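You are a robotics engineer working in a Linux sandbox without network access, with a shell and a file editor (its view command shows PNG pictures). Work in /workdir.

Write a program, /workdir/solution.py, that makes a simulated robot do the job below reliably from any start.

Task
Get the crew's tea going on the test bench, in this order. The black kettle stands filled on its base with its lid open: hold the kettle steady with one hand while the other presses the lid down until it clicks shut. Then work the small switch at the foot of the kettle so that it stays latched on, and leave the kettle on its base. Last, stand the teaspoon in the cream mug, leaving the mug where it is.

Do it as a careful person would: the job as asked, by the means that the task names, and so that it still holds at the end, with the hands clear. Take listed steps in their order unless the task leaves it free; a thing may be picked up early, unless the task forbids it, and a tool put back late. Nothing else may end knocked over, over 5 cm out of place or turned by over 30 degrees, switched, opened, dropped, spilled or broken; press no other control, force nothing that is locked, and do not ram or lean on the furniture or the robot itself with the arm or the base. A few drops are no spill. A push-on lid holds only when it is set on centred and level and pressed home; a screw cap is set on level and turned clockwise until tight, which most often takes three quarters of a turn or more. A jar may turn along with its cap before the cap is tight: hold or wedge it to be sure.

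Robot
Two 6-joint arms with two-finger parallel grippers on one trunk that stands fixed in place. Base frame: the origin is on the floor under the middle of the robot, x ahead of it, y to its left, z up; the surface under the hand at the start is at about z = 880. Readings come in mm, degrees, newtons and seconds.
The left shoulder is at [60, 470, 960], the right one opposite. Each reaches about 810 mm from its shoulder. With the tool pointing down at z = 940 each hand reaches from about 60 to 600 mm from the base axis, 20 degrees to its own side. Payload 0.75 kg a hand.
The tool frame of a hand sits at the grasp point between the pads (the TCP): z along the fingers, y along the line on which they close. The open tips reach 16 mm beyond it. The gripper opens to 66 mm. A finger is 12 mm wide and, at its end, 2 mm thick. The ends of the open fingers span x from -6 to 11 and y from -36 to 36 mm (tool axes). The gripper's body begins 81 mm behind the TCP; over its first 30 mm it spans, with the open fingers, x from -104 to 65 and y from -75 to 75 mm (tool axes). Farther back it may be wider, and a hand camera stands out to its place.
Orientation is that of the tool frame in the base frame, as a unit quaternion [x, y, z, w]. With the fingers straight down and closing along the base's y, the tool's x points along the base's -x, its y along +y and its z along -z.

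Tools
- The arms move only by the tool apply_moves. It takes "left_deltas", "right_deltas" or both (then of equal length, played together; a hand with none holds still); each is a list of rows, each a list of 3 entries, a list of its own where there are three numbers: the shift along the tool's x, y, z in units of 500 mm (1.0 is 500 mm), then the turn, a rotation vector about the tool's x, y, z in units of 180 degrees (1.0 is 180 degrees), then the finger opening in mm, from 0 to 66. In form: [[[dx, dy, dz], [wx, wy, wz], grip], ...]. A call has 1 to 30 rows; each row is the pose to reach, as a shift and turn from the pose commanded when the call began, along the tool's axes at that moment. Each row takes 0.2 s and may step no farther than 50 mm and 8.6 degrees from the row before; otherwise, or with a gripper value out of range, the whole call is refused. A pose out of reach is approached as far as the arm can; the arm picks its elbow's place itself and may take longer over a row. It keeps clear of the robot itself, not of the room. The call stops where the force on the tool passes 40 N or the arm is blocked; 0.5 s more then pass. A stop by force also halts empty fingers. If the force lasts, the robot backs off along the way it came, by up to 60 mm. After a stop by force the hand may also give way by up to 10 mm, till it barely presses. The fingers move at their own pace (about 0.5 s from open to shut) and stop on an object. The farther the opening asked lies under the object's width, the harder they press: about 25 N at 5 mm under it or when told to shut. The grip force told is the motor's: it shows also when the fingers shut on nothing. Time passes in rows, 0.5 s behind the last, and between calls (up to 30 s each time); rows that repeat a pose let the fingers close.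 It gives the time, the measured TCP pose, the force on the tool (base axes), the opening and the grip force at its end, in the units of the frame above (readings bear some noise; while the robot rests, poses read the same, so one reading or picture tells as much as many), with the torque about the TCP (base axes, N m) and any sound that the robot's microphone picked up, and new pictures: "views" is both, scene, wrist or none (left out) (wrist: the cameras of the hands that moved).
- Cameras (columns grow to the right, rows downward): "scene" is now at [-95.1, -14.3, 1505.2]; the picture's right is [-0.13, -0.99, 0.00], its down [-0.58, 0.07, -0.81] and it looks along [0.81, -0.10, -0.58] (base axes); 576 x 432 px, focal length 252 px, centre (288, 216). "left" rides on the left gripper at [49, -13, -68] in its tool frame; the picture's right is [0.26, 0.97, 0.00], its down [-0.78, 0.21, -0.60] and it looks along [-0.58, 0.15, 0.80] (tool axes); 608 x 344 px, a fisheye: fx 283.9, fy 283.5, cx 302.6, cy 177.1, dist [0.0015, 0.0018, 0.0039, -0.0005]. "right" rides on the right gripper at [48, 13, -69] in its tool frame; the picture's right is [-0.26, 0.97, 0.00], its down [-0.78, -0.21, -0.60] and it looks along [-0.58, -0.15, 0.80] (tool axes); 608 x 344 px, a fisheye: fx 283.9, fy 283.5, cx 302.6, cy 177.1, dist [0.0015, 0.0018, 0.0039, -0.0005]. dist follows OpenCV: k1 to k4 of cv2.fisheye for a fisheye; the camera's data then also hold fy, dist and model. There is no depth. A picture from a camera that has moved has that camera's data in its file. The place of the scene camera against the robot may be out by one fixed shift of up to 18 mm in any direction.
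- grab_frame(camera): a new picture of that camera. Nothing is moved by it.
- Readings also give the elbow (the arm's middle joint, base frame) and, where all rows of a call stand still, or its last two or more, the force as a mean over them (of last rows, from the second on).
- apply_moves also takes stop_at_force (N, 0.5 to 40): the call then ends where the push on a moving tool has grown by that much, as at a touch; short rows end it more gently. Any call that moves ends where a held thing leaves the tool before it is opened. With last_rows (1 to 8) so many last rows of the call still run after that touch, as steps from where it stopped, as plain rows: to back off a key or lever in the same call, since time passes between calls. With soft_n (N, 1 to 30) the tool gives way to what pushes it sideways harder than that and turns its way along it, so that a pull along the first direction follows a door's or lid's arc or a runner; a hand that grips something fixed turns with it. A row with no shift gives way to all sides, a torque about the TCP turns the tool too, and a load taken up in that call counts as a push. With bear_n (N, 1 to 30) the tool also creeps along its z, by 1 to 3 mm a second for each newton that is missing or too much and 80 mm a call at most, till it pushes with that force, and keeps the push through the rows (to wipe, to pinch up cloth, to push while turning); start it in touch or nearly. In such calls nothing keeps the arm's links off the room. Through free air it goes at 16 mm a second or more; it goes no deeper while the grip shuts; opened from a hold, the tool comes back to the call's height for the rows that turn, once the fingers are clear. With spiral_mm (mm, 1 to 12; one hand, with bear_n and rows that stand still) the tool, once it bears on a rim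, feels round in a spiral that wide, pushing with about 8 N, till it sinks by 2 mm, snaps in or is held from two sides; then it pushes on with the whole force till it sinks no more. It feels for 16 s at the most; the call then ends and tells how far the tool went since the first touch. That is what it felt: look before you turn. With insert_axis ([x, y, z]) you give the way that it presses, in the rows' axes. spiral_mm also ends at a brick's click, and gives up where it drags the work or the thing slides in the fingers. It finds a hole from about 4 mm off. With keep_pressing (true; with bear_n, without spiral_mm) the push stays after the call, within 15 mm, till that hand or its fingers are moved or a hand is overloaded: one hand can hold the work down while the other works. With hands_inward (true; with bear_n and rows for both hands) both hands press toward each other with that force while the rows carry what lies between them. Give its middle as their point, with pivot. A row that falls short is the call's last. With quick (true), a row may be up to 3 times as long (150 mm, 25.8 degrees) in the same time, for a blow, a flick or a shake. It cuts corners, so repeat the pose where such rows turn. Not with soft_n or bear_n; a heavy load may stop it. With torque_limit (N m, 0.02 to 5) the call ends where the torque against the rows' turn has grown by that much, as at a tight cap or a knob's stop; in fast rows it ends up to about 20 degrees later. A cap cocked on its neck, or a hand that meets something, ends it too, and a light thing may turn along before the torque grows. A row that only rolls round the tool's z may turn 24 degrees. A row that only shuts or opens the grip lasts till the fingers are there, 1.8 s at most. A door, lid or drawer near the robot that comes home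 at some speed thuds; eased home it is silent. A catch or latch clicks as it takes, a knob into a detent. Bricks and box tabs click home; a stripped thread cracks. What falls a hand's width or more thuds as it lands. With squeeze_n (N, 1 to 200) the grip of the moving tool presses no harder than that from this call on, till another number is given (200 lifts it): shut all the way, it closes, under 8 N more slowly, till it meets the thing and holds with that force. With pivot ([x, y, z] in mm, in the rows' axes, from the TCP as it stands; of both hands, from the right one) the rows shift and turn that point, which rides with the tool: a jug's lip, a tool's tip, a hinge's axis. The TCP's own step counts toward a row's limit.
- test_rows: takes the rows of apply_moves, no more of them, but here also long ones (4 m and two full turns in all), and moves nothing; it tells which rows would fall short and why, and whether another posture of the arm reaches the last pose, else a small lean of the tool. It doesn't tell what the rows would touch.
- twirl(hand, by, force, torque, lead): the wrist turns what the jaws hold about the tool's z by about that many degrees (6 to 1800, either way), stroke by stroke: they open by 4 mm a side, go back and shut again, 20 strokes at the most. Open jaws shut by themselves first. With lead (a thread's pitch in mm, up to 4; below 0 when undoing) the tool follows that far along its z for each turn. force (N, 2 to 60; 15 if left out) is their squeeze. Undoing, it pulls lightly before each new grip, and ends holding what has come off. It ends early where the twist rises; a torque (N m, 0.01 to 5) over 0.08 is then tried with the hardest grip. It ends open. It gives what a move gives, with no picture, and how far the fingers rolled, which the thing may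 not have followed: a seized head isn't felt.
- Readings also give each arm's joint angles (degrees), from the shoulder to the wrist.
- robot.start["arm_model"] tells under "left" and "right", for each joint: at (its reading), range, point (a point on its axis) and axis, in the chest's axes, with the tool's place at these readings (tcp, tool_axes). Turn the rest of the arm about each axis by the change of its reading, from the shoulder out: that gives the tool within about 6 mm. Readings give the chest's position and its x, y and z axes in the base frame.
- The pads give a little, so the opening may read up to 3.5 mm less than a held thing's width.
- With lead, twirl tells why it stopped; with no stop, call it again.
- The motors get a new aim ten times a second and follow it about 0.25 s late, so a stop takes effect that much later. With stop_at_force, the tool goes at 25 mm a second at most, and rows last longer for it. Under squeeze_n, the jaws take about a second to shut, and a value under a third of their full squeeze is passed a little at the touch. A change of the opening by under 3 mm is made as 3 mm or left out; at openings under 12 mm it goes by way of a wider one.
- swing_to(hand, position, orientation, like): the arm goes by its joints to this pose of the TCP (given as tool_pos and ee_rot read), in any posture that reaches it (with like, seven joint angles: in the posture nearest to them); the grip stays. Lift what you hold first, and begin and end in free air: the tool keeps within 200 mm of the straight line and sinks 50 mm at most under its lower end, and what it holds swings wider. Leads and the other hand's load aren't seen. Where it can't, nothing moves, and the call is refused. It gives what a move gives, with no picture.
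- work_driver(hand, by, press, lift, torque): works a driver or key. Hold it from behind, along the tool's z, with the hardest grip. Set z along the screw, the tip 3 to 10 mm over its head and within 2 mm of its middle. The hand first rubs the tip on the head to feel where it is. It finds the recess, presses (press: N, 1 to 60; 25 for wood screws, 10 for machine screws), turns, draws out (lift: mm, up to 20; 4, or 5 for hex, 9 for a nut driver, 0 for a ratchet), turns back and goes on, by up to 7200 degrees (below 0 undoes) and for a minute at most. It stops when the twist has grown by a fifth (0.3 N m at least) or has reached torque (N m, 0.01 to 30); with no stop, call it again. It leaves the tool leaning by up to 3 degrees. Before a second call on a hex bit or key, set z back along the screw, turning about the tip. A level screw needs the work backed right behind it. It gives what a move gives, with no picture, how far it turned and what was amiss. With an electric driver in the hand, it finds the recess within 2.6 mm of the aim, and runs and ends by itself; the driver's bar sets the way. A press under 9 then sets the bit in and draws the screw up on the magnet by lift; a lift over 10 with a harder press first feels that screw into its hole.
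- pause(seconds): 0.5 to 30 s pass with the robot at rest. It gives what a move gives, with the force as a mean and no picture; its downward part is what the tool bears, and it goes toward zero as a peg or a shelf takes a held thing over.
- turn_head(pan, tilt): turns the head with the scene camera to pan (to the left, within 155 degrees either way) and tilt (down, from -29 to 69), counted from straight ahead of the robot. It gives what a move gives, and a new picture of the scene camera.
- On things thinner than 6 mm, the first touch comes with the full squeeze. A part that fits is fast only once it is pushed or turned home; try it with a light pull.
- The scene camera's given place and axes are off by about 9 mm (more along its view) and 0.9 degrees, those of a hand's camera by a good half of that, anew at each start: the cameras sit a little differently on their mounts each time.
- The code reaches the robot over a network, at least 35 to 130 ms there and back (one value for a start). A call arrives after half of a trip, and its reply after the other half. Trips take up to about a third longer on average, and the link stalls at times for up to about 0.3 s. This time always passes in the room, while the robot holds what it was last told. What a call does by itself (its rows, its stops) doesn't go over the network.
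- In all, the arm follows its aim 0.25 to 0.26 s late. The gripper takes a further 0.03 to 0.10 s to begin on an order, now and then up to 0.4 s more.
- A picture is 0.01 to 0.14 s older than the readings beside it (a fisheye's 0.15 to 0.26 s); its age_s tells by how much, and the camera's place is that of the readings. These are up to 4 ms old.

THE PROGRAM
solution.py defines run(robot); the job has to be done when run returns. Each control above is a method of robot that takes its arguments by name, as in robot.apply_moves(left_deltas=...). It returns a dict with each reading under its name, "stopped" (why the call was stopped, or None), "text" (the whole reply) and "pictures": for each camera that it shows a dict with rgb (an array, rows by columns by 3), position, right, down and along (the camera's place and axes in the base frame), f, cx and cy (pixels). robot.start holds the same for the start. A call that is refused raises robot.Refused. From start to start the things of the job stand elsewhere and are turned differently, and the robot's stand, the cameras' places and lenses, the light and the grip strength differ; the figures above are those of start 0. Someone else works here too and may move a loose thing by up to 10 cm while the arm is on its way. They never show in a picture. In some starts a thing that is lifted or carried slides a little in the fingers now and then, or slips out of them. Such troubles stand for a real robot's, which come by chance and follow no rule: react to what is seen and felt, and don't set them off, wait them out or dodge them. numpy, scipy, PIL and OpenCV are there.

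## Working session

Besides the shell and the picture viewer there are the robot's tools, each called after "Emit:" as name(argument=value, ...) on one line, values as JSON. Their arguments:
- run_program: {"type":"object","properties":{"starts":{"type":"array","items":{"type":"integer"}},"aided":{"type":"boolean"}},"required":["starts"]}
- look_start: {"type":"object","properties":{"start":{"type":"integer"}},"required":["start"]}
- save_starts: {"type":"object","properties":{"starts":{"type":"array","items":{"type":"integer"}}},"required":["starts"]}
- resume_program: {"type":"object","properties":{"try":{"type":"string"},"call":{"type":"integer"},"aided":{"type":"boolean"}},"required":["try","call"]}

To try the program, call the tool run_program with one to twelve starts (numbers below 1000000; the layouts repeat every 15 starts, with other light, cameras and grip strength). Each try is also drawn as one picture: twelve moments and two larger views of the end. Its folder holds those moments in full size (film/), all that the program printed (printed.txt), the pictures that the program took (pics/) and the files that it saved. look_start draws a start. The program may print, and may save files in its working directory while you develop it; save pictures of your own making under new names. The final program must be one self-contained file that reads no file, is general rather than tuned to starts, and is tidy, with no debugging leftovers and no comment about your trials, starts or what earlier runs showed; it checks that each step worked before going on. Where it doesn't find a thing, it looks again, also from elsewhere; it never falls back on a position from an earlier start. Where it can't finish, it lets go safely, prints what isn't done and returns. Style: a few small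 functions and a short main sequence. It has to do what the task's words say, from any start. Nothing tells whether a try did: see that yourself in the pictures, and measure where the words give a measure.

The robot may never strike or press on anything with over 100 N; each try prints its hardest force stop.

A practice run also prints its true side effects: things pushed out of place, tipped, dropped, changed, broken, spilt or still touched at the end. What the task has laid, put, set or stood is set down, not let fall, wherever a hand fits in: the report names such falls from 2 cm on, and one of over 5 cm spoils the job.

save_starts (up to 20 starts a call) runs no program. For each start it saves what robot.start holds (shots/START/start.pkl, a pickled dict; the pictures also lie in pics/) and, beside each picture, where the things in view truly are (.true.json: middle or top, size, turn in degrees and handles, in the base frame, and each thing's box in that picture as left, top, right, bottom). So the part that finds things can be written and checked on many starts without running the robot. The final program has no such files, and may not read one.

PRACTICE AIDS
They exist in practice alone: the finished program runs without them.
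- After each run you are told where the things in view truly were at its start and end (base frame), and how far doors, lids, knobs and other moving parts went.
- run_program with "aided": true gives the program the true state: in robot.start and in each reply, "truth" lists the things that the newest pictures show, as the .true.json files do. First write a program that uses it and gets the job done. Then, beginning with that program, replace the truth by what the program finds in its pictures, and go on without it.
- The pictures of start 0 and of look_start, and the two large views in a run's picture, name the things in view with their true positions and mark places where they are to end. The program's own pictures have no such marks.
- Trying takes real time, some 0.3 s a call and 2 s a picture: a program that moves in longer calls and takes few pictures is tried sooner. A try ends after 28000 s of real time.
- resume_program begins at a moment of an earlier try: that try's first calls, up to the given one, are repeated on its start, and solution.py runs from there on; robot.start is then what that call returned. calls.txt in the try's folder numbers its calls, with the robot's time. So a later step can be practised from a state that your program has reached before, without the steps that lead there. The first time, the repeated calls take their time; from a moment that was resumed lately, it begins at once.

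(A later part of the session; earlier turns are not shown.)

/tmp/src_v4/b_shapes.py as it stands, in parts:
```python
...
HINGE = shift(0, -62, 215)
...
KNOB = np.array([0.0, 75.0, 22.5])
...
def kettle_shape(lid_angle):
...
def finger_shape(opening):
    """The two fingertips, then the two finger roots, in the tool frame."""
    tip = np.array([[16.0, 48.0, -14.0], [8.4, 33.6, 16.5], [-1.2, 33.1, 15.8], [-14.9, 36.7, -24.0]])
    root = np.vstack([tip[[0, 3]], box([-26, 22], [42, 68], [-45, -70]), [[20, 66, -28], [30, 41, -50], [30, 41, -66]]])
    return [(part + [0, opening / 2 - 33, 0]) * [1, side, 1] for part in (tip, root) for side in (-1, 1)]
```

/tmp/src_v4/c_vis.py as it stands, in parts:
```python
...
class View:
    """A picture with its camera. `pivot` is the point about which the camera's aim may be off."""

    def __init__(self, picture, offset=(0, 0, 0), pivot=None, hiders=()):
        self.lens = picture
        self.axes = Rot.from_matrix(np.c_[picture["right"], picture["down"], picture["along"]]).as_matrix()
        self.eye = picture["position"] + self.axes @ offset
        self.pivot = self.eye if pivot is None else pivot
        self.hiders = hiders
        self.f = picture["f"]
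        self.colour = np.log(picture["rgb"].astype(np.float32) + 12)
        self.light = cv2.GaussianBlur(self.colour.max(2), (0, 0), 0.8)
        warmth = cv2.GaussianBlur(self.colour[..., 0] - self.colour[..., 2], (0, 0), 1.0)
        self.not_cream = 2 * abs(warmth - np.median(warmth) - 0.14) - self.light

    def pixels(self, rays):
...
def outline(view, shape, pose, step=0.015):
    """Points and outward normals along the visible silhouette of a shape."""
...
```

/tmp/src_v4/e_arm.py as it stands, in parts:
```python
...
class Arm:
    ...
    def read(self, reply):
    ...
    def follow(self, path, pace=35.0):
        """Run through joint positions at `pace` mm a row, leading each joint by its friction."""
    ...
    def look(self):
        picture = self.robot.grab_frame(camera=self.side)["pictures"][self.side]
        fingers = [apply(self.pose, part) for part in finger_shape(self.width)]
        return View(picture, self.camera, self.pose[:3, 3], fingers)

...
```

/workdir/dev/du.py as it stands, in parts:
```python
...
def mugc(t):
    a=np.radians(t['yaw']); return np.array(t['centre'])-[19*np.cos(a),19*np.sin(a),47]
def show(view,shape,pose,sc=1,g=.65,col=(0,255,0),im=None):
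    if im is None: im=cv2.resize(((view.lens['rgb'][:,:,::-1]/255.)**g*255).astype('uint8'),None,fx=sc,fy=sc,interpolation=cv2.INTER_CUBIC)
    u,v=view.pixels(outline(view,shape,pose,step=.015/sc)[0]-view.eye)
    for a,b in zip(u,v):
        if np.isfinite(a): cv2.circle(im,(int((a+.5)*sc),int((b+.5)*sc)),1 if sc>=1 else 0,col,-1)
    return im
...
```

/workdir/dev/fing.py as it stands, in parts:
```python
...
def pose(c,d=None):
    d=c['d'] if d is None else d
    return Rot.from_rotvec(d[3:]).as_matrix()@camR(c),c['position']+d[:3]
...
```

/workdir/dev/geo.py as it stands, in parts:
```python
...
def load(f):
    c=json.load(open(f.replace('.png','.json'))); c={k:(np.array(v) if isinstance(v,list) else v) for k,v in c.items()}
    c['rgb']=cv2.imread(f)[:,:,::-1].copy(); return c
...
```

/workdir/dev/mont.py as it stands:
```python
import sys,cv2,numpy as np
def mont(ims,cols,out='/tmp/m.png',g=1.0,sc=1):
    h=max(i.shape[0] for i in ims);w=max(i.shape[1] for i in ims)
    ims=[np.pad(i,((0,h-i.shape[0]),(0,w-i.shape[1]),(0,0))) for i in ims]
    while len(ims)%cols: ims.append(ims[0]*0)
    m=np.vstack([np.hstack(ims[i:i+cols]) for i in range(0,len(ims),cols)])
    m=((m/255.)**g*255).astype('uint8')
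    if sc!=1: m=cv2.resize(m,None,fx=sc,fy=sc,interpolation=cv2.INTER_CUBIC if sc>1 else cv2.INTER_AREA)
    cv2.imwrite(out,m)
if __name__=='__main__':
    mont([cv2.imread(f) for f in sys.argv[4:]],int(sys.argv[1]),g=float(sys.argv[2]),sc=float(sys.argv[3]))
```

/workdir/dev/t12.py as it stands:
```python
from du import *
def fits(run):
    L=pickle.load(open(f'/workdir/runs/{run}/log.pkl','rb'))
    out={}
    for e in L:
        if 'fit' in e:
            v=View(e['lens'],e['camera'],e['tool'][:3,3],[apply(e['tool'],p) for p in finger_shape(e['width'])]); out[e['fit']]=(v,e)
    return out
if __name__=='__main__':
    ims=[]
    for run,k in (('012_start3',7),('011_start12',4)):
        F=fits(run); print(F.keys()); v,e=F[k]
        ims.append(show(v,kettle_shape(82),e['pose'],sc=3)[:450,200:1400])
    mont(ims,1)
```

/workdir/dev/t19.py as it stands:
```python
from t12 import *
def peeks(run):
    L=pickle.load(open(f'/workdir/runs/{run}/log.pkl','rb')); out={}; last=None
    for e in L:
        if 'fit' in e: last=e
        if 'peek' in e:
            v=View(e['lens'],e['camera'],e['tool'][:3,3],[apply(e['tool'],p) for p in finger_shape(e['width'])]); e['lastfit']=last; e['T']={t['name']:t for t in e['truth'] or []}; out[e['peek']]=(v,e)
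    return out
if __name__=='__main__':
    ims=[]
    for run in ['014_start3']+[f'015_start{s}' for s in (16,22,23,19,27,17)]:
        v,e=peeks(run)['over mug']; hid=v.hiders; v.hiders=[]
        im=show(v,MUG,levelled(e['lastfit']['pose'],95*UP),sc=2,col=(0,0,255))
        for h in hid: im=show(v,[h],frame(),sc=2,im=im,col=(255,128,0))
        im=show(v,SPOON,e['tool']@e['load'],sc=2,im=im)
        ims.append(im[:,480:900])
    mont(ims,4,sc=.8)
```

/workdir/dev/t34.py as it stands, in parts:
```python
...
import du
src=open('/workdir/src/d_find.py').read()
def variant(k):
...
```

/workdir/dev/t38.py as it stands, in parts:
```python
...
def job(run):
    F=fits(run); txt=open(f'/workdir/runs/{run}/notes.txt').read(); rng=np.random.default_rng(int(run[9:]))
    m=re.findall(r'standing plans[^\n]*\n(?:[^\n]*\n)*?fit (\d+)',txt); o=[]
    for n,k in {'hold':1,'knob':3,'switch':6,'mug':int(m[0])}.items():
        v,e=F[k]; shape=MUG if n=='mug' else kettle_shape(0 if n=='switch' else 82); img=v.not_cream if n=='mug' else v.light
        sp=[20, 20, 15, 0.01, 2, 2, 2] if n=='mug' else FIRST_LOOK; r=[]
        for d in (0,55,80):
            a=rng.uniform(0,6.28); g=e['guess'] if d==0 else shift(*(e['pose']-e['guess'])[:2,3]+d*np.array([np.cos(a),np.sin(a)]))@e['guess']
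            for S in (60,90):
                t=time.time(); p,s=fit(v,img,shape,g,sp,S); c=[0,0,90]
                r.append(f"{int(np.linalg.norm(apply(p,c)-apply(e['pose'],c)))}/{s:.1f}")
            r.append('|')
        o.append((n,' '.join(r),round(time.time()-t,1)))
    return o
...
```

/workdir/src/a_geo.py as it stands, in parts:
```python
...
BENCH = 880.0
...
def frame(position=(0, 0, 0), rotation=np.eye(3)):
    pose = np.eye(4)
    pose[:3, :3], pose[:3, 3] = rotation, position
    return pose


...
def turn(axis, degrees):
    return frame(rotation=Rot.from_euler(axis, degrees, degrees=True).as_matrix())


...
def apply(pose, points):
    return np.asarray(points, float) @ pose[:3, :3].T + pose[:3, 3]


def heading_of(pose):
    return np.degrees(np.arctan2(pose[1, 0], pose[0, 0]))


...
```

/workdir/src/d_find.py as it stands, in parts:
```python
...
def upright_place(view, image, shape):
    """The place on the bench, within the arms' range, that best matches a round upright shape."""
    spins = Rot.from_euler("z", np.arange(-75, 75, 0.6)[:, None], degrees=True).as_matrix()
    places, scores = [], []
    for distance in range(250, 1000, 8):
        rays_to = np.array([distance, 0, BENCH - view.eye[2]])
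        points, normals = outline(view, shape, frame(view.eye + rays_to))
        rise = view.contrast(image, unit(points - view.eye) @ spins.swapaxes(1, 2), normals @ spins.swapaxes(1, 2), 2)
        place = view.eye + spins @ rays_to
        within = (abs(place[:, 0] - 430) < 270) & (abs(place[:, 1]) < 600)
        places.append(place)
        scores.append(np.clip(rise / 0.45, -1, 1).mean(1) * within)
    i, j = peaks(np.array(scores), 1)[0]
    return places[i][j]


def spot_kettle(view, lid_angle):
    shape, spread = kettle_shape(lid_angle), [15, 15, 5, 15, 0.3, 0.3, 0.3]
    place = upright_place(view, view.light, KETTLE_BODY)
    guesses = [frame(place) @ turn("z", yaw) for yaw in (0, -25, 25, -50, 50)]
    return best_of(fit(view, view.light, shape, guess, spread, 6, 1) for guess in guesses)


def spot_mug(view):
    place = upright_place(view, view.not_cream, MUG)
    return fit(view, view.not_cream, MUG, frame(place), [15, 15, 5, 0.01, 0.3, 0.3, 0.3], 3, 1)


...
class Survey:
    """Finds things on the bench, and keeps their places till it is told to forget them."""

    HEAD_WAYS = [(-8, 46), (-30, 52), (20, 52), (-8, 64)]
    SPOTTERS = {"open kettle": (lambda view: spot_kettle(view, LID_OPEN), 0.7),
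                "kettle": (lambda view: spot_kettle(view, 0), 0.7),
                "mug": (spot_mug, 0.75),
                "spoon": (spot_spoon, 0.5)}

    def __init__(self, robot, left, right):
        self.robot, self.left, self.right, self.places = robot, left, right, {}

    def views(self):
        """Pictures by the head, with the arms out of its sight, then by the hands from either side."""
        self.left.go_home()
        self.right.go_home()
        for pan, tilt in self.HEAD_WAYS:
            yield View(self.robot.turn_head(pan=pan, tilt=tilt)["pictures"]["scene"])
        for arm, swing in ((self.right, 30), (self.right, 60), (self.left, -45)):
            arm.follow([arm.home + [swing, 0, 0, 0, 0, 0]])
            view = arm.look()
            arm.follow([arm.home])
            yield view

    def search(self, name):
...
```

Emit:
run_program(starts=[63,68,69,70,72,73], aided=true)

```text
start 63: the program ran to its end; ended at 18 s after 10 calls; force stops 0; side effects: none; picture: runs/031_start63/film.png
truly, at the start (base frame, mm): kettle middle [520.0, 19.0, 994.0], turned -90.0 degrees; kettle lid middle [521.0, -3.0, 1152.0], turned to 81.7 degrees (shut 0.0, open 82.0); kettle switch middle [423.0, -5.0, 918.0], turned to 0.0 degrees (shut 0.0, open 14.0); teaspoon middle [386.0, -207.0, 887.0], turned -64.0 degrees; mug middle [547.0, -329.0, 927.0], turned -82.0 degrees
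truly, at the end (base frame, mm): kettle middle [520.0, 19.0, 994.0], turned -90.0 degrees; kettle lid middle [521.0, -3.0, 1152.0], turned to 81.7 degrees (shut 0.0, open 82.0); kettle switch middle [423.0, -5.0, 918.0], turned to 0.0 degrees (shut 0.0, open 14.0); teaspoon middle [386.0, -207.0, 887.0], turned -64.0 degrees; mug middle [547.0, -329.0, 927.0], turned -82.0 degrees
truly, parts that move: kettle lid turns from 0 (shut) to 82 (open) degrees: 81.7 at the start, 81.7 to 81.7 on the way, 81.7 at the end; kettle switch turns from 0 (shut) to 14 (open) degrees: 0 at the start, 0 to 0 on the way, 0 at the end

start 68: the program ran to its end; ended at 18 s after 10 calls; force stops 0; side effects: none; picture: runs/031_start68/film.png
truly, at the start (base frame, mm): kettle middle [420.0, 19.0, 994.0], turned -90.0 degrees; kettle lid middle [421.0, -3.0, 1152.0], turned to 81.7 degrees (shut 0.0, open 82.0); kettle switch middle [323.0, -5.0, 918.0], turned to 0.0 degrees (shut 0.0, open 14.0); teaspoon middle [317.0, -212.0, 887.0], turned -111.0 degrees; mug middle [469.0, -226.0, 927.0], turned -159.0 degrees; heat gun middle [599.0, 364.0, 908.0], turned -90.0 degrees; piston middle [560.0, 650.0, 902.0], turned -90.0 degrees; chain link middle [614.0, -481.0, 890.0], turned to 0.0 degrees (shut -50.0, open 50.0); chain link middle [617.0, -465.0, 890.0], turned to -0.0 degrees (shut -50.0, open 50.0); chain offcut middle [622.0, -442.0, 890.0], turned -101.0 degrees; chain link middle [626.0, -419.0, 890.0], turned to -0.0 degrees (shut -50.0, open 50.0); fairing fastener middle [590.0, -314.0, 886.0], turned -62.0 degrees; lid middle [660.0, -680.0, 1023.0], turned -90.0 degrees; sleeved sensor adaptor middle [645.0, 565.0, 886.0], turned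 -86.0 degrees
truly, at the end (base frame, mm): kettle middle [420.0, 19.0, 994.0], turned -90.0 degrees; kettle lid middle [421.0, -3.0, 1152.0], turned to 81.7 degrees (shut 0.0, open 82.0); kettle switch middle [323.0, -5.0, 918.0], turned to 0.0 degrees (shut 0.0, open 14.0); teaspoon middle [317.0, -212.0, 887.0], turned -111.0 degrees; mug middle [469.0, -226.0, 927.0], turned -159.0 degrees; heat gun trigger middle [578.0, 394.0, 907.0], slid to -0.0 (shut 0.0, open 4.0); heat gun middle [599.0, 364.0, 908.0], turned -90.0 degrees; chain link middle [614.0, -481.0, 890.0], turned to 0.0 degrees (shut -50.0, open 50.0); chain link middle [617.0, -465.0, 890.0], turned to -0.0 degrees (shut -50.0, open 50.0); chain offcut middle [622.0, -442.0, 890.0], turned -101.0 degrees; chain link middle [626.0, -419.0, 890.0], turned to -0.0 degrees (shut -50.0, open 50.0); fairing fastener middle [590.0, -314.0, 886.0], turned -62.0 degrees; lid middle [660.0, -680.0, 1023.0], turned -90.0 degrees; sleeved sensor adaptor middle [645.0, 565.0, 886.0], turned -86.0 degrees
truly, parts that move: kettle lid turns from 0 (shut) to 82 (open) degrees: 81.7 at the start, 81.7 to 81.7 on the way, 81.7 at the end; kettle switch turns from 0 (shut) to 14 (open) degrees: 0 at the start, 0 to 0 on the way, 0 at the end; chain link turns from -50 (shut) to 50 (open) degrees: 0 at the start, 0 to 0 on the way, 0 at the end; chain link turns from -50 (shut) to 50 (open) degrees: -0 at the start, -0 to -0 on the way, -0 at the end; chain link turns from -50 (shut) to 50 (open) degrees: -0 at the start, -0 to -0 on the way, -0 at the end; heat gun trigger slides from 0 (shut) to 4 (open) mm: -0 at the start, -0 to -0 on the way, -0 at the end

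start 69: the program ran to its end; ended at 17 s after 10 calls; force stops 0; side effects: none; picture: runs/031_start69/film.png
truly, at the start (base frame, mm): kettle middle [370.0, 119.0, 994.0], turned -90.0 degrees; kettle lid middle [371.0, 97.0, 1152.0], turned to 81.7 degrees (shut 0.0, open 82.0); kettle switch middle [273.0, 95.0, 918.0], turned to 0.0 degrees (shut 0.0, open 14.0); teaspoon middle [244.0, -134.0, 887.0], turned 86.0 degrees; mug middle [387.0, -189.0, 927.0], turned -28.0 degrees; heat gun trigger middle [528.0, 494.0, 907.0], slid to -0.0 (shut 0.0, open 4.0); heat gun middle [549.0, 464.0, 908.0], turned -90.0 degrees; lid middle [610.0, -580.0, 1023.0], turned -90.0 degrees; chain link middle [564.0, -381.0, 890.0], turned to 0.0 degrees (shut -50.0, open 50.0); chain link middle [567.0, -365.0, 890.0], turned to -0.0 degrees (shut -50.0, open 50.0); brake fluid bottle middle [610.0, -580.0, 954.0], turned -90.0 degrees; tool battery pack middle [580.0, 340.0, 911.0], turned -86.0 degrees; chain offcut middle [572.0, -342.0, 890.0], turned -101.0 degrees; workshop rag middle [500.0, -690.0, 883.0], its own corners [[420.0, -629.0, 881.0], [420.0, -635.0, 883.0], [423.0, -635.0, 884.0], [427.0, -630.0, 886.0]], 27% lying open; chain link middle [576.0, -319.0, 890.0], turned to -0.0 degrees (shut -50.0, open 50.0); kettle base middle [370.0, 150.0, 891.0], turned -90.0 degrees
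truly, at the end (base frame, mm): kettle middle [370.0, 119.0, 994.0], turned -90.0 degrees; kettle lid middle [371.0, 97.0, 1152.0], turned to 81.7 degrees (shut 0.0, open 82.0); kettle switch middle [273.0, 95.0, 918.0], turned to 0.0 degrees (shut 0.0, open 14.0); teaspoon middle [244.0, -134.0, 887.0], turned 86.0 degrees; mug middle [387.0, -189.0, 927.0], turned -28.0 degrees; heat gun middle [549.0, 464.0, 908.0], turned -90.0 degrees; lid middle [610.0, -580.0, 1023.0], turned -90.0 degrees; chain link middle [564.0, -381.0, 890.0], turned to 0.0 degrees (shut -50.0, open 50.0); chain link middle [567.0, -365.0, 890.0], turned to -0.0 degrees (shut -50.0, open 50.0); brake fluid bottle middle [610.0, -580.0, 954.0], turned -90.0 degrees; tool battery pack middle [580.0, 340.0, 911.0], turned -86.0 degrees; chain offcut middle [572.0, -342.0, 890.0], turned -101.0 degrees; workshop rag middle [500.0, -690.0, 883.0], its own corners [[420.0, -629.0, 881.0], [420.0, -635.0, 883.0], [423.0, -635.0, 884.0], [427.0, -630.0, 886.0]], 27% lying open; chain link middle [576.0, -319.0, 890.0], turned to -0.0 degrees (shut -50.0, open 50.0); kettle base middle [370.0, 150.0, 891.0], turned -90.0 degrees; sample cup middle [640.0, -480.0, 903.0], turned -90.0 degrees
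truly, parts that move: kettle lid turns from 0 (shut) to 82 (open) degrees: 81.7 at the start, 81.7 to 81.7 on the way, 81.7 at the end; kettle switch turns from 0 (shut) to 14 (open) degrees: 0 at the start, 0 to 0 on the way, 0 at the end; heat gun trigger slides from 0 (shut) to 4 (open) mm: -0 at the start, -0 to -0 on the way, -0 at the end; chain link turns from -50 (shut) to 50 (open) degrees: 0 at the start, 0 to 0 on the way, 0 at the end; chain link turns from -50 (shut) to 50 (open) degrees: -0 at the start, -0 to -0 on the way, -0 at the end; chain link turns from -50 (shut) to 50 (open) degrees: -0 at the start, -0 to -0 on the way, -0 at the end

start 70: the program ran to its end; ended at 18 s after 10 calls; force stops 0; side effects: none; picture: runs/031_start70/film.png
truly, at the start (base frame, mm): kettle middle [370.0, 69.0, 994.0], turned -90.0 degrees; kettle lid middle [371.0, 47.0, 1152.0], turned to 81.7 degrees (shut 0.0, open 82.0); kettle switch middle [273.0, 45.0, 918.0], turned to 0.0 degrees (shut 0.0, open 14.0); teaspoon middle [309.0, -88.0, 887.0], turned 1.0 degrees; mug middle [391.0, -272.0, 927.0], turned -77.0 degrees; heat gun trigger middle [528.0, 444.0, 907.0], slid to -0.0 (shut 0.0, open 4.0); heat gun middle [549.0, 414.0, 908.0], turned -90.0 degrees; lid middle [610.0, -630.0, 1023.0], turned -90.0 degrees; chain link middle [564.0, -431.0, 890.0], turned to 0.0 degrees (shut -50.0, open 50.0); chain link middle [567.0, -415.0, 890.0], turned to -0.0 degrees (shut -50.0, open 50.0); chain offcut middle [572.0, -392.0, 890.0], turned -101.0 degrees; chain link middle [576.0, -369.0, 890.0], turned to -0.0 degrees (shut -50.0, open 50.0); piston middle [510.0, 700.0, 902.0], turned -90.0 degrees; brake fluid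 bottle middle [610.0, -630.0, 954.0], turned -90.0 degrees; fairing fastener middle [540.0, -264.0, 886.0], turned -62.0 degrees; tool battery pack middle [580.0, 290.0, 911.0], turned -86.0 degrees
truly, at the end (base frame, mm): kettle middle [370.0, 69.0, 994.0], turned -90.0 degrees; kettle lid middle [371.0, 47.0, 1152.0], turned to 81.7 degrees (shut 0.0, open 82.0); kettle switch middle [273.0, 45.0, 918.0], turned to 0.0 degrees (shut 0.0, open 14.0); teaspoon middle [309.0, -88.0, 887.0], turned 1.0 degrees; mug middle [391.0, -272.0, 927.0], turned -77.0 degrees; heat gun middle [549.0, 414.0, 908.0], turned -90.0 degrees; lid middle [610.0, -630.0, 1023.0], turned -90.0 degrees; chain link middle [564.0, -431.0, 890.0], turned to 0.0 degrees (shut -50.0, open 50.0); chain link middle [567.0, -415.0, 890.0], turned to -0.0 degrees (shut -50.0, open 50.0); chain offcut middle [572.0, -392.0, 890.0], turned -101.0 degrees; chain link middle [576.0, -369.0, 890.0], turned to -0.0 degrees (shut -50.0, open 50.0); piston middle [510.0, 700.0, 902.0], turned -90.0 degrees; brake fluid bottle middle [610.0, -630.0, 954.0], turned -90.0 degrees; fairing fastener middle [540.0, -264.0, 886.0], turned -62.0 degrees; tool battery pack middle [580.0, 290.0, 911.0], turned -86.0 degrees; sleeved sensor adaptor middle [595.0, 615.0, 886.0], turned -86.0 degrees
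truly, parts that move: kettle lid turns from 0 (shut) to 82 (open) degrees: 81.7 at the start, 81.7 to 81.7 on the way, 81.7 at the end; kettle switch turns from 0 (shut) to 14 (open) degrees: 0 at the start, 0 to 0 on the way, 0 at the end; heat gun trigger slides from 0 (shut) to 4 (open) mm: -0 at the start, -0 to -0 on the way, -0 at the end; chain link turns from -50 (shut) to 50 (open) degrees: 0 at the start, 0 to 0 on the way, 0 at the end; chain link turns from -50 (shut) to 50 (open) degrees: -0 at the start, -0 to -0 on the way, -0 at the end; chain link turns from -50 (shut) to 50 (open) degrees: -0 at the start, -0 to -0 on the way, -0 at the end

start 72: the program ran to its end; ended at 18 s after 10 calls; force stops 0; side effects: none; picture: runs/031_start72/film.png
truly, at the start (base frame, mm): kettle middle [370.0, 19.0, 994.0], turned -90.0 degrees; kettle lid middle [371.0, -3.0, 1152.0], turned to 81.7 degrees (shut 0.0, open 82.0); kettle switch middle [273.0, -5.0, 918.0], turned to 0.0 degrees (shut 0.0, open 14.0); teaspoon middle [274.0, -247.0, 887.0], turned -62.0 degrees; mug middle [481.0, -160.0, 927.0], turned 179.0 degrees; heat gun trigger middle [528.0, 394.0, 907.0], slid to -0.0 (shut 0.0, open 4.0); heat gun middle [549.0, 364.0, 908.0], turned -90.0 degrees; chain link middle [564.0, -481.0, 890.0], turned to 0.0 degrees (shut -50.0, open 50.0); piston middle [510.0, 650.0, 902.0], turned -90.0 degrees; chain link middle [567.0, -465.0, 890.0], turned to -0.0 degrees (shut -50.0, open 50.0); chain offcut middle [572.0, -442.0, 890.0], turned -101.0 degrees; chain link middle [576.0, -419.0, 890.0], turned to -0.0 degrees (shut -50.0, open 50.0); lid middle [610.0, -680.0, 1023.0], turned -90.0 degrees; fairing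 fastener middle [540.0, -314.0, 886.0], turned -62.0 degrees; sleeved sensor adaptor middle [595.0, 565.0, 886.0], turned -86.0 degrees; brake fluid bottle middle [610.0, -680.0, 954.0], turned -90.0 degrees
truly, at the end (base frame, mm): kettle middle [370.0, 19.0, 994.0], turned -90.0 degrees; kettle lid middle [371.0, -3.0, 1152.0], turned to 81.7 degrees (shut 0.0, open 82.0); kettle switch middle [273.0, -5.0, 918.0], turned to 0.0 degrees (shut 0.0, open 14.0); teaspoon middle [274.0, -247.0, 887.0], turned -62.0 degrees; mug middle [481.0, -160.0, 927.0], turned 179.0 degrees; heat gun trigger middle [528.0, 394.0, 907.0], slid to -0.0 (shut 0.0, open 4.0); heat gun middle [549.0, 364.0, 908.0], turned -90.0 degrees; chain link middle [564.0, -481.0, 890.0], turned to 0.0 degrees (shut -50.0, open 50.0); chain link middle [567.0, -465.0, 890.0], turned to -0.0 degrees (shut -50.0, open 50.0); piston middle [510.0, 650.0, 902.0], turned -90.0 degrees; chain offcut middle [572.0, -442.0, 890.0], turned -101.0 degrees; chain link middle [576.0, -419.0, 890.0], turned to -0.0 degrees (shut -50.0, open 50.0); fairing fastener middle [540.0, -314.0, 886.0], turned -62.0 degrees; lid middle [610.0, -680.0, 1023.0], turned -90.0 degrees; sleeved sensor adaptor middle [595.0, 565.0, 886.0], turned -86.0 degrees; chain link middle [635.0, -419.0, 890.0], turned to 0.0 degrees (shut -50.0, open 50.0)
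truly, parts that move: kettle lid turns from 0 (shut) to 82 (open) degrees: 81.7 at the start, 81.7 to 81.7 on the way, 81.7 at the end; kettle switch turns from 0 (shut) to 14 (open) degrees: 0 at the start, 0 to 0 on the way, 0 at the end; heat gun trigger slides from 0 (shut) to 4 (open) mm: -0 at the start, -0 to -0 on the way, -0 at the end; chain link turns from -50 (shut) to 50 (open) degrees: 0 at the start, 0 to 0 on the way, 0 at the end; chain link turns from -50 (shut) to 50 (open) degrees: -0 at the start, -0 to -0 on the way, -0 at the end; chain link turns from -50 (shut) to 50 (open) degrees: -0 at the start, -0 to -0 on the way, -0 at the end; chain link turns from -50 (shut) to 50 (open) degrees: 0 at the start, 0 to 0 on the way, 0 at the end; chain link turns from -50 (shut) to 50 (open) degrees: 0 at the start, 0 to 0 on the way, 0 at the end

start 73: the program ran to its end; ended at 17 s after 10 calls; force stops 0; side effects: none; picture: runs/031_start73/film.png
truly, at the start (base frame, mm): kettle middle [370.0, 69.0, 994.0], turned -90.0 degrees; kettle lid middle [371.0, 47.0, 1152.0], turned to 81.7 degrees (shut 0.0, open 82.0); kettle switch middle [273.0, 45.0, 918.0], turned to 0.0 degrees (shut 0.0, open 14.0); teaspoon middle [284.0, -153.0, 887.0], turned -73.0 degrees; mug middle [448.0, -145.0, 927.0], turned -92.0 degrees; heat gun trigger middle [528.0, 444.0, 907.0], slid to -0.0 (shut 0.0, open 4.0); heat gun middle [549.0, 414.0, 908.0], turned -90.0 degrees; lid middle [610.0, -630.0, 1023.0], turned -90.0 degrees; chain link middle [564.0, -431.0, 890.0], turned to 0.0 degrees (shut -50.0, open 50.0); chain link middle [567.0, -415.0, 890.0], turned to -0.0 degrees (shut -50.0, open 50.0); chain offcut middle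 [572.0, -392.0, 890.0], turned -101.0 degrees; chain link middle [576.0, -369.0, 890.0], turned to -0.0 degrees (shut -50.0, open 50.0); piston middle [510.0, 700.0, 902.0], turned -90.0 degrees; brake fluid bottle middle [610.0, -630.0, 954.0], turned -90.0 degrees; tool battery pack middle [580.0, 290.0, 911.0], turned -86.0 degrees; fairing fastener middle [540.0, -264.0, 886.0], turned -62.0 degrees
truly, at the end (base frame, mm): kettle middle [370.0, 69.0, 994.0], turned -90.0 degrees; kettle lid middle [371.0, 47.0, 1152.0], turned to 81.7 degrees (shut 0.0, open 82.0); kettle switch middle [273.0, 45.0, 918.0], turned to 0.0 degrees (shut 0.0, open 14.0); teaspoon middle [284.0, -153.0, 887.0], turned -73.0 degrees; mug middle [448.0, -145.0, 927.0], turned -92.0 degrees; heat gun middle [549.0, 414.0, 908.0], turned -90.0 degrees; lid middle [610.0, -630.0, 1023.0], turned -90.0 degrees; chain link middle [564.0, -431.0, 890.0], turned to 0.0 degrees (shut -50.0, open 50.0); chain link middle [567.0, -415.0, 890.0], turned to -0.0 degrees (shut -50.0, open 50.0); chain offcut middle [572.0, -392.0, 890.0], turned -101.0 degrees; chain link middle [576.0, -369.0, 890.0], turned to -0.0 degrees (shut -50.0, open 50.0); piston middle [510.0, 700.0, 902.0], turned -90.0 degrees; brake fluid bottle middle [610.0, -630.0, 954.0], turned -90.0 degrees; tool battery pack middle [580.0, 290.0, 911.0], turned -86.0 degrees; fairing fastener middle [540.0, -264.0, 886.0], turned -62.0 degrees; sleeved sensor adaptor middle [595.0, 615.0, 886.0], turned -86.0 degrees
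truly, parts that move: kettle lid turns from 0 (shut) to 82 (open) degrees: 81.7 at the start, 81.7 to 81.7 on the way, 81.7 at the end; kettle switch turns from 0 (shut) to 14 (open) degrees: 0 at the start, 0 to 0 on the way, 0 at the end; heat gun trigger slides from 0 (shut) to 4 (open) mm: -0 at the start, -0 to -0 on the way, -0 at the end; chain link turns from -50 (shut) to 50 (open) degrees: 0 at the start, 0 to 0 on the way, 0 at the end; chain link turns from -50 (shut) to 50 (open) degrees: -0 at the start, -0 to -0 on the way, -0 at the end; chain link turns from -50 (shut) to 50 (open) degrees: -0 at the start, -0 to -0 on the way, -0 at the end
```

```bash
cd /workdir/dev; cat du.py; cat > t42.py <<'E'
from du import *
def hv(s):
    out,T=pickle.load(open(f'/workdir/runs/031_start{s}/views.pkl','rb'))
    return [View(e['lens'],e['camera'],e['tool'][:3,3],[apply(e['tool'],p) for p in finger_shape(e['width'])]) for e in out],{t['name']:t for t in T}
if __name__=='__main__':
    ims=[]
    for s in (63,69,72):
        V,T=hv(s)
        ims+=[((v.lens['rgb'][:,:,::-1]/255.)**.65*255).astype('uint8') for v in V]
    mont(ims,4,sc=.62)
E
python3 t42.py
```

```text
import sys,pickle,json,glob,re,time
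for f in sorted(glob.glob('/workdir/src/[a-y]_*.py')): exec(compile(open(f).read(),f,'exec'))
from mont import mont
np.set_printoptions(precision=1,suppress=True,linewidth=200)
def loadpic(f):
    c=json.load(open(f.replace('.png','.json'))); c={k:(np.array(v) if isinstance(v,list) else v) for k,v in c.items()}
    c['rgb']=cv2.imread(f)[:,:,::-1].copy(); return c
def shot(n):
    d=pickle.load(open(f'/workdir/shots/{n}/start.pkl','rb'))
    T={t['name']:t for t in json.load(open(glob.glob(f'/workdir/shots/{n}/pics/*scene.true.json')[0]))['things']}
    return d,T
def mugc(t):
    a=np.radians(t['yaw']); return np.array(t['centre'])-[19*np.cos(a),19*np.sin(a),47]
def show(view,shape,pose,sc=1,g=.65,col=(0,255,0),im=None):
    if im is None: im=cv2.resize(((view.lens['rgb'][:,:,::-1]/255.)**g*255).astype('uint8'),None,fx=sc,fy=sc,interpolation=cv2.INTER_CUBIC)
    u,v=view.pixels(outline(view,shape,pose,step=.015/sc)[0]-view.eye)
    for a,b in zip(u,v):
        if np.isfinite(a): cv2.circle(im,(int((a+.5)*sc),int((b+.5)*sc)),1 if sc>=1 else 0,col,-1)
    return im
def note(*a,**k): pass
logreply=notemove=notefit=peek=note
class Fake:
    def __init__(s,n): s.start=shot(n)[0]
```

View /tmp/m.png

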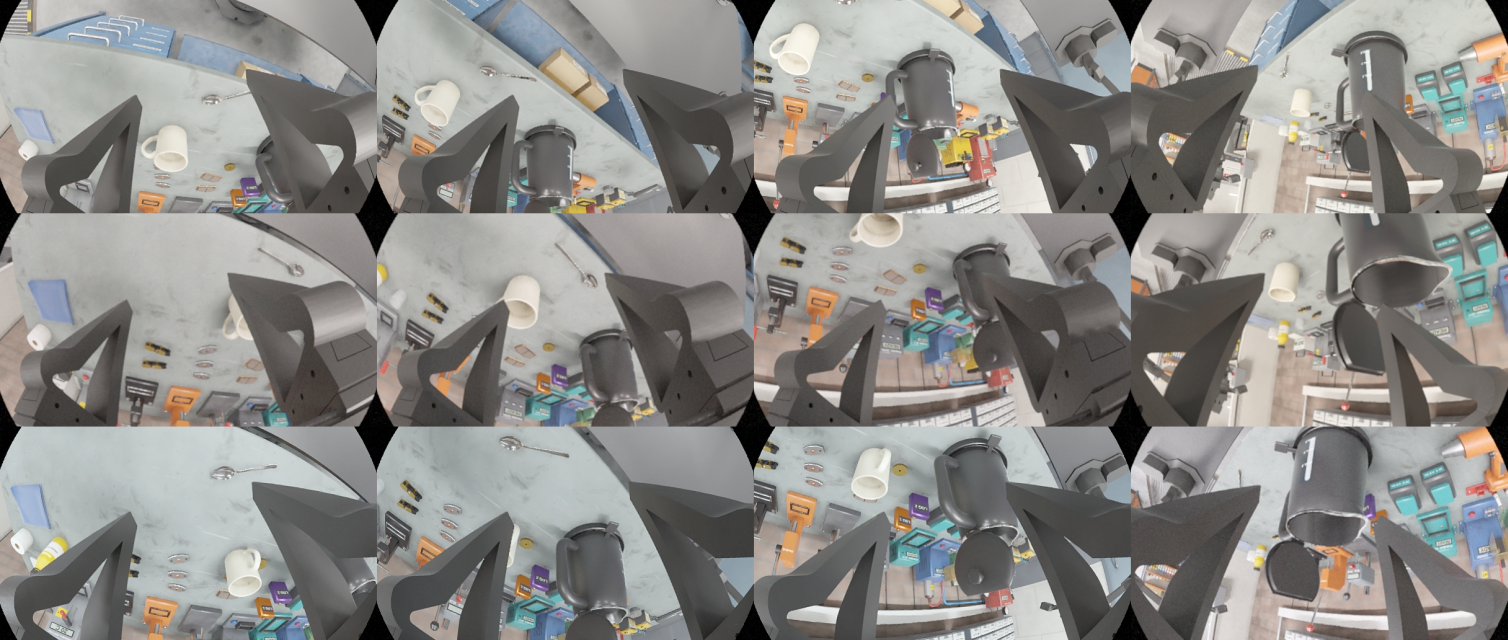

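```bash
cd /workdir; python3 - <<'E'
import re
p='src/d_find.py'; s=open(p).read()
s=s.replace('''    spins = Rot.from_euler("z", np.arange(-75, 75, 0.6)[:, None], degrees=True).as_matrix()
    places, scores = [], []
    for distance in range(250, 1000, 8):
        rays_to = np.array([distance, 0, BENCH - view.eye[2]])
        points, normals = outline(view, shape, frame(view.eye + rays_to))
''','''    spins = Rot.from_euler("z", np.arange(-75, 110, 0.6)[:, None], degrees=True).as_matrix()
    places, scores = [], []
    for distance in range(130, 1000, 8):
        rays_to = np.array([distance, 0, BENCH - view.eye[2]])
        points, normals = outline(view, shape, frame(view.eye + rays_to))
''')
s=s.replace('''    shape, spread = kettle_shape(lid_angle), [15, 15, 5, 15, 0.3, 0.3, 0.3]
''','''    shape, spread = kettle_shape(lid_angle), [15, 15, 5, 15, *[view.doubt] * 3]
''')
s=s.replace("[15, 15, 5, 0.01, 0.3, 0.3, 0.3], 3, 1)","[15, 15, 5, 0.01, *[view.doubt] * 3], 3, 1)")
open(p,'w').write(s)
E
cd dev; cat > t43.py <<'E'
from t42 import *
for s in (63,68,69,70,72,73):
    V,T=hv(s)
    tk=np.array(T['kettle']['centre'][:2])+[0,31]; tm=mugc(T['mug'])[:2]; ts=np.array(T['teaspoon']['centre'][:2])
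    for i,v in enumerate(V[:3]):
        hid=v.hiders; v.hiders=(); v.doubt=float(sys.argv[1]); 
        if len(sys.argv)>2: v.pivot=v.eye
        o=f'{s} {i}'
        t0=time.time()
        for n,f,t in (('k',lambda v:spot_kettle(v,82),tk),('m',spot_mug,tm),('s',spot_spoon,ts)):
            p,m=f(v); o+=f' | {n} {m:.2f} err {np.linalg.norm(p[:2,3]-t):4.0f}'+(f' yaw {heading_of(p):3.0f}' if n=='k' else '')
        print(o, f'{time.time()-t0:.1f}s')
E
python3 t43.py 3
```

```text
63 0 | k 0.60 err   17 yaw   0 | m 0.96 err   16 | s 0.57 err   15 3.0s
63 1 | k 0.92 err   16 yaw  -1 | m 0.96 err   13 | s 0.72 err   14 3.0s
63 2 | k 0.86 err   14 yaw  -1 | m 0.94 err   10 | s 0.32 err  345 3.0s
68 0 | k 0.42 err  703 yaw  51 | m 1.00 err   17 | s 0.53 err   15 3.0s
68 1 | k 0.94 err   16 yaw  -0 | m 0.79 err   20 | s 0.71 err   19 3.1s
68 2 | k 0.94 err   16 yaw  -0 | m 0.95 err   19 | s 0.36 err  286 3.0s
69 0 | k 0.41 err  467 yaw   1 | m 0.67 err  387 | s 0.71 err    7 3.0s
69 1 | k 0.94 err   14 yaw  -1 | m 0.84 err    5 | s 0.73 err    9 3.0s
69 2 | k 0.71 err   12 yaw  -1 | m 0.58 err  389 | s 0.37 err  294 2.8s
70 0 | k 0.51 err  117 yaw -37 | m 0.92 err   14 | s 0.39 err  269 2.8s
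70 1 | k 0.96 err   22 yaw   0 | m 0.95 err   18 | s 0.78 err   26 2.9s
70 2 | k 0.87 err   19 yaw  -0 | m 0.76 err  518 | s 0.33 err  291 2.8s
72 0 | k 0.32 err  289 yaw  -6 | m 0.92 err   10 | s 0.74 err   16 3.0s
72 1 | k 0.94 err   13 yaw  -1 | m 0.75 err  724 | s 0.80 err   18 3.0s
72 2 | k 0.40 err  372 yaw  22 | m 0.94 err   18 | s 0.37 err  278 2.8s
73 0 | k 0.45 err  592 yaw  48 | m 0.92 err    7 | s 0.34 err  309 2.8s
73 1 | k 0.95 err   10 yaw  -3 | m 0.83 err   12 | s 0.70 err    6 2.8s
73 2 | k 0.87 err    3 yaw  -3 | m 0.95 err   13 | s 0.41 err  215 2.9s
```

```bash
cd /workdir; python3 - <<'E'
p='src/c_vis.py'; s=open(p).read()
s=s.replace('''        self.pivot = self.eye if pivot is None else pivot
''','''        self.pivot, self.tilts = (self.eye, [0.3] * 3) if pivot is None else (pivot, [3] * 3)
''').replace("`pivot` is the point about which the camera's aim may be off.","Its aim may be off by `tilts` about the `pivot`.")
open(p,'w').write(s)
p='src/d_find.py'; s=open(p).read()
s=s.replace("*[view.doubt] * 3]","*view.tilts]")
s=s.replace('''        """Pictures by the head, with the arms out of its sight, then by the hands from either side."""''','''        """Pictures by the head, with the arms out of its sight, then by the right hand from the side."""''')
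s=s.replace('''        for arm, swing in ((self.right, 30), (self.right, 60), (self.left, -45)):
            arm.follow([arm.home + [swing, 0, 0, 0, 0, 0]])
            view = arm.look()
            arm.follow([arm.home])
            yield view
''','''        for swing, tip in self.HAND_WAYS:
            self.right.follow([self.right.home + [swing, 0, 0, 0, tip, 0]])
            view = self.right.look()
            view.hiders = []
            self.right.follow([self.right.home])
            yield view
''').replace('''(20, 52), (-8, 64)]
''','''(20, 52), (-8, 64)]
    HAND_WAYS = [(60, -10), (30, 0), (60, -32)]
''').replace('(spot_mug, 0.75)','(spot_mug, 0.78)')
open(p,'w').write(s)
E
grep -h "survey mug" runs/0[12]*/notes.txt | awk '{print $NF}' | sort | head -5 | tr '\n' ' '
cd dev; cat > t44.py <<'E'
from t19 import *
import os
for run in [r for r in sorted(os.listdir('/workdir/runs')) if r[:3]>='019']:
    try: L=pickle.load(open(f'/workdir/runs/{run}/log.pkl','rb'))
    except Exception: continue
    w=[(e['clock'],e['left_grip_width'],e['left_gripper_force'],e.get('heard')) for e in L if 'clock' in e]
    i=[k for k,x in enumerate(w) if x[1]<40]
    if i: print(run,' '.join(f"{x[1]:.1f}{'*' if x[3] else ''}" for x in w[i[0]:i[-1]+2]))
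E
python3 t44.py
```

```text
0.79 0.92 0.92 0.93 0.93 019_start36 23.4 23.4 23.4 23.4 23.4 23.4* 23.4 50.4
019_start40 23.5 23.0 23.0 23.0* 50.0
019_start41 23.5 23.6 23.5 23.5 23.5 23.5* 23.6 49.6
021_start36 23.4 23.7 23.7 23.7 23.7 23.7* 23.7 49.7
021_start40 23.5 23.0 23.0 23.0* 23.2 50.2
021_start45 23.5 23.5 23.5 23.5 23.5 23.5 23.5* 50.5
021_start58 23.3 23.3 23.3 23.3 23.3 23.5 23.3* 50.4
022_start36 23.4 23.7 23.7 23.7 23.7 23.7* 23.7 49.7
022_start45 23.5 23.5 23.5 23.5 23.5 23.5 23.5* 50.5
022_start55 23.5 23.1 23.1 23.1* 23.5 50.4
022_start58 23.3 23.3 23.3 23.3 23.3 23.3* 23.3 50.4
023_start105 23.6 23.6 23.6 23.6 23.6 23.6 23.6* 23.6 50.6
023_start106 23.3 23.5 23.3 23.3 23.5 23.5* 23.5 50.6
023_start107 23.5 23.5 23.5 23.5 23.5 23.5* 23.5 50.6
023_start108 23.3 23.3 23.3 23.3 23.3 23.3 23.7* 23.3 50.3
023_start109 23.3 23.3 23.3 23.3 23.3 23.3* 23.3 50.4
023_start110 21.5 20.9 20.9 20.9 20.9 20.9* 20.9 49.9
023_start111 23.4 23.4 23.4 23.4 23.4 23.4* 23.4 50.3
023_start112 23.5 23.5 23.3 23.1 23.1 23.1 23.1 23.1 23.0* 50.0
024_start62 23.5 23.5 23.5 23.5 23.5 23.5* 23.5 49.6
024_start71 23.5 23.5 23.5 23.5 23.5 23.5* 23.5 49.6
024_start72 23.6 23.6 23.6 23.6 23.6 23.6 23.6* 23.8 50.6
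025_start63 23.3 22.9 23.0 23.0 23.0 22.6* 49.7
025_start75 23.5 23.6 23.5 23.5 23.6 23.6 23.6* 49.6
025_start87 23.6 23.6 23.6 23.6 23.6 23.6* 23.6 24.1 49.7
030_start67 21.3 0.0 66.1*
```

```bash
cd /workdir/dev; cat > t45.py <<'E'
from t19 import *
import os
def lefts():
    out=[]
    for run in [r for r in sorted(os.listdir('/workdir/runs')) if r[:3]>='019']:
        try: F=fits(run)
        except Exception: continue
        txt=open(f'/workdir/runs/{run}/notes.txt').read()
        ks=[int(k) for k in re.findall(r'^fit (\d+) l',txt,re.M)][-3:]
        if len(ks)==3 and run not in ('022_start36','022_start45','022_start58','021_start36','021_start40'): out.append((run,[F[k] for k in ks]))
    return out
def crop(v,pose,sc=2,w=170,h=60):
    im=show(v,kettle_shape(82),pose,sc=sc)
    u,vv=v.pixels(apply(pose@HINGE@turn('x',82),KNOB)-v.eye); u,vv=int(u),int(vv)
    im=cv2.copyMakeBorder(im,400,400,400,400,cv2.BORDER_CONSTANT)
    return im[400+(vv-h-25)*sc:400+(vv+h-25)*sc,400+(u-w)*sc:400+(u+w-30)*sc]
if __name__=='__main__':
    D=lefts(); print([r for r,_ in D])
    sel=[d for d in D if d[0][-3:] in ('105','106','108','110','111','t55','t63','t67','t87','t40')]
    ims=[]
    for r,F in sel:
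        im=crop(F[2][0],F[2][1]['pose']).copy(); cv2.putText(im,r,(5,15),0,.5,(0,0,255),2); ims.append(im)
    mont(ims,2)
E
python3 t45.py
```

```text
['019_start36', '019_start40', '019_start41', '021_start45', '021_start58', '022_start55', '023_start105', '023_start106', '023_start107', '023_start108', '023_start109', '023_start110', '023_start111', '023_start112', '024_start62', '024_start71', '024_start72', '025_start63', '025_start75', '025_start87', '030_start67']
```

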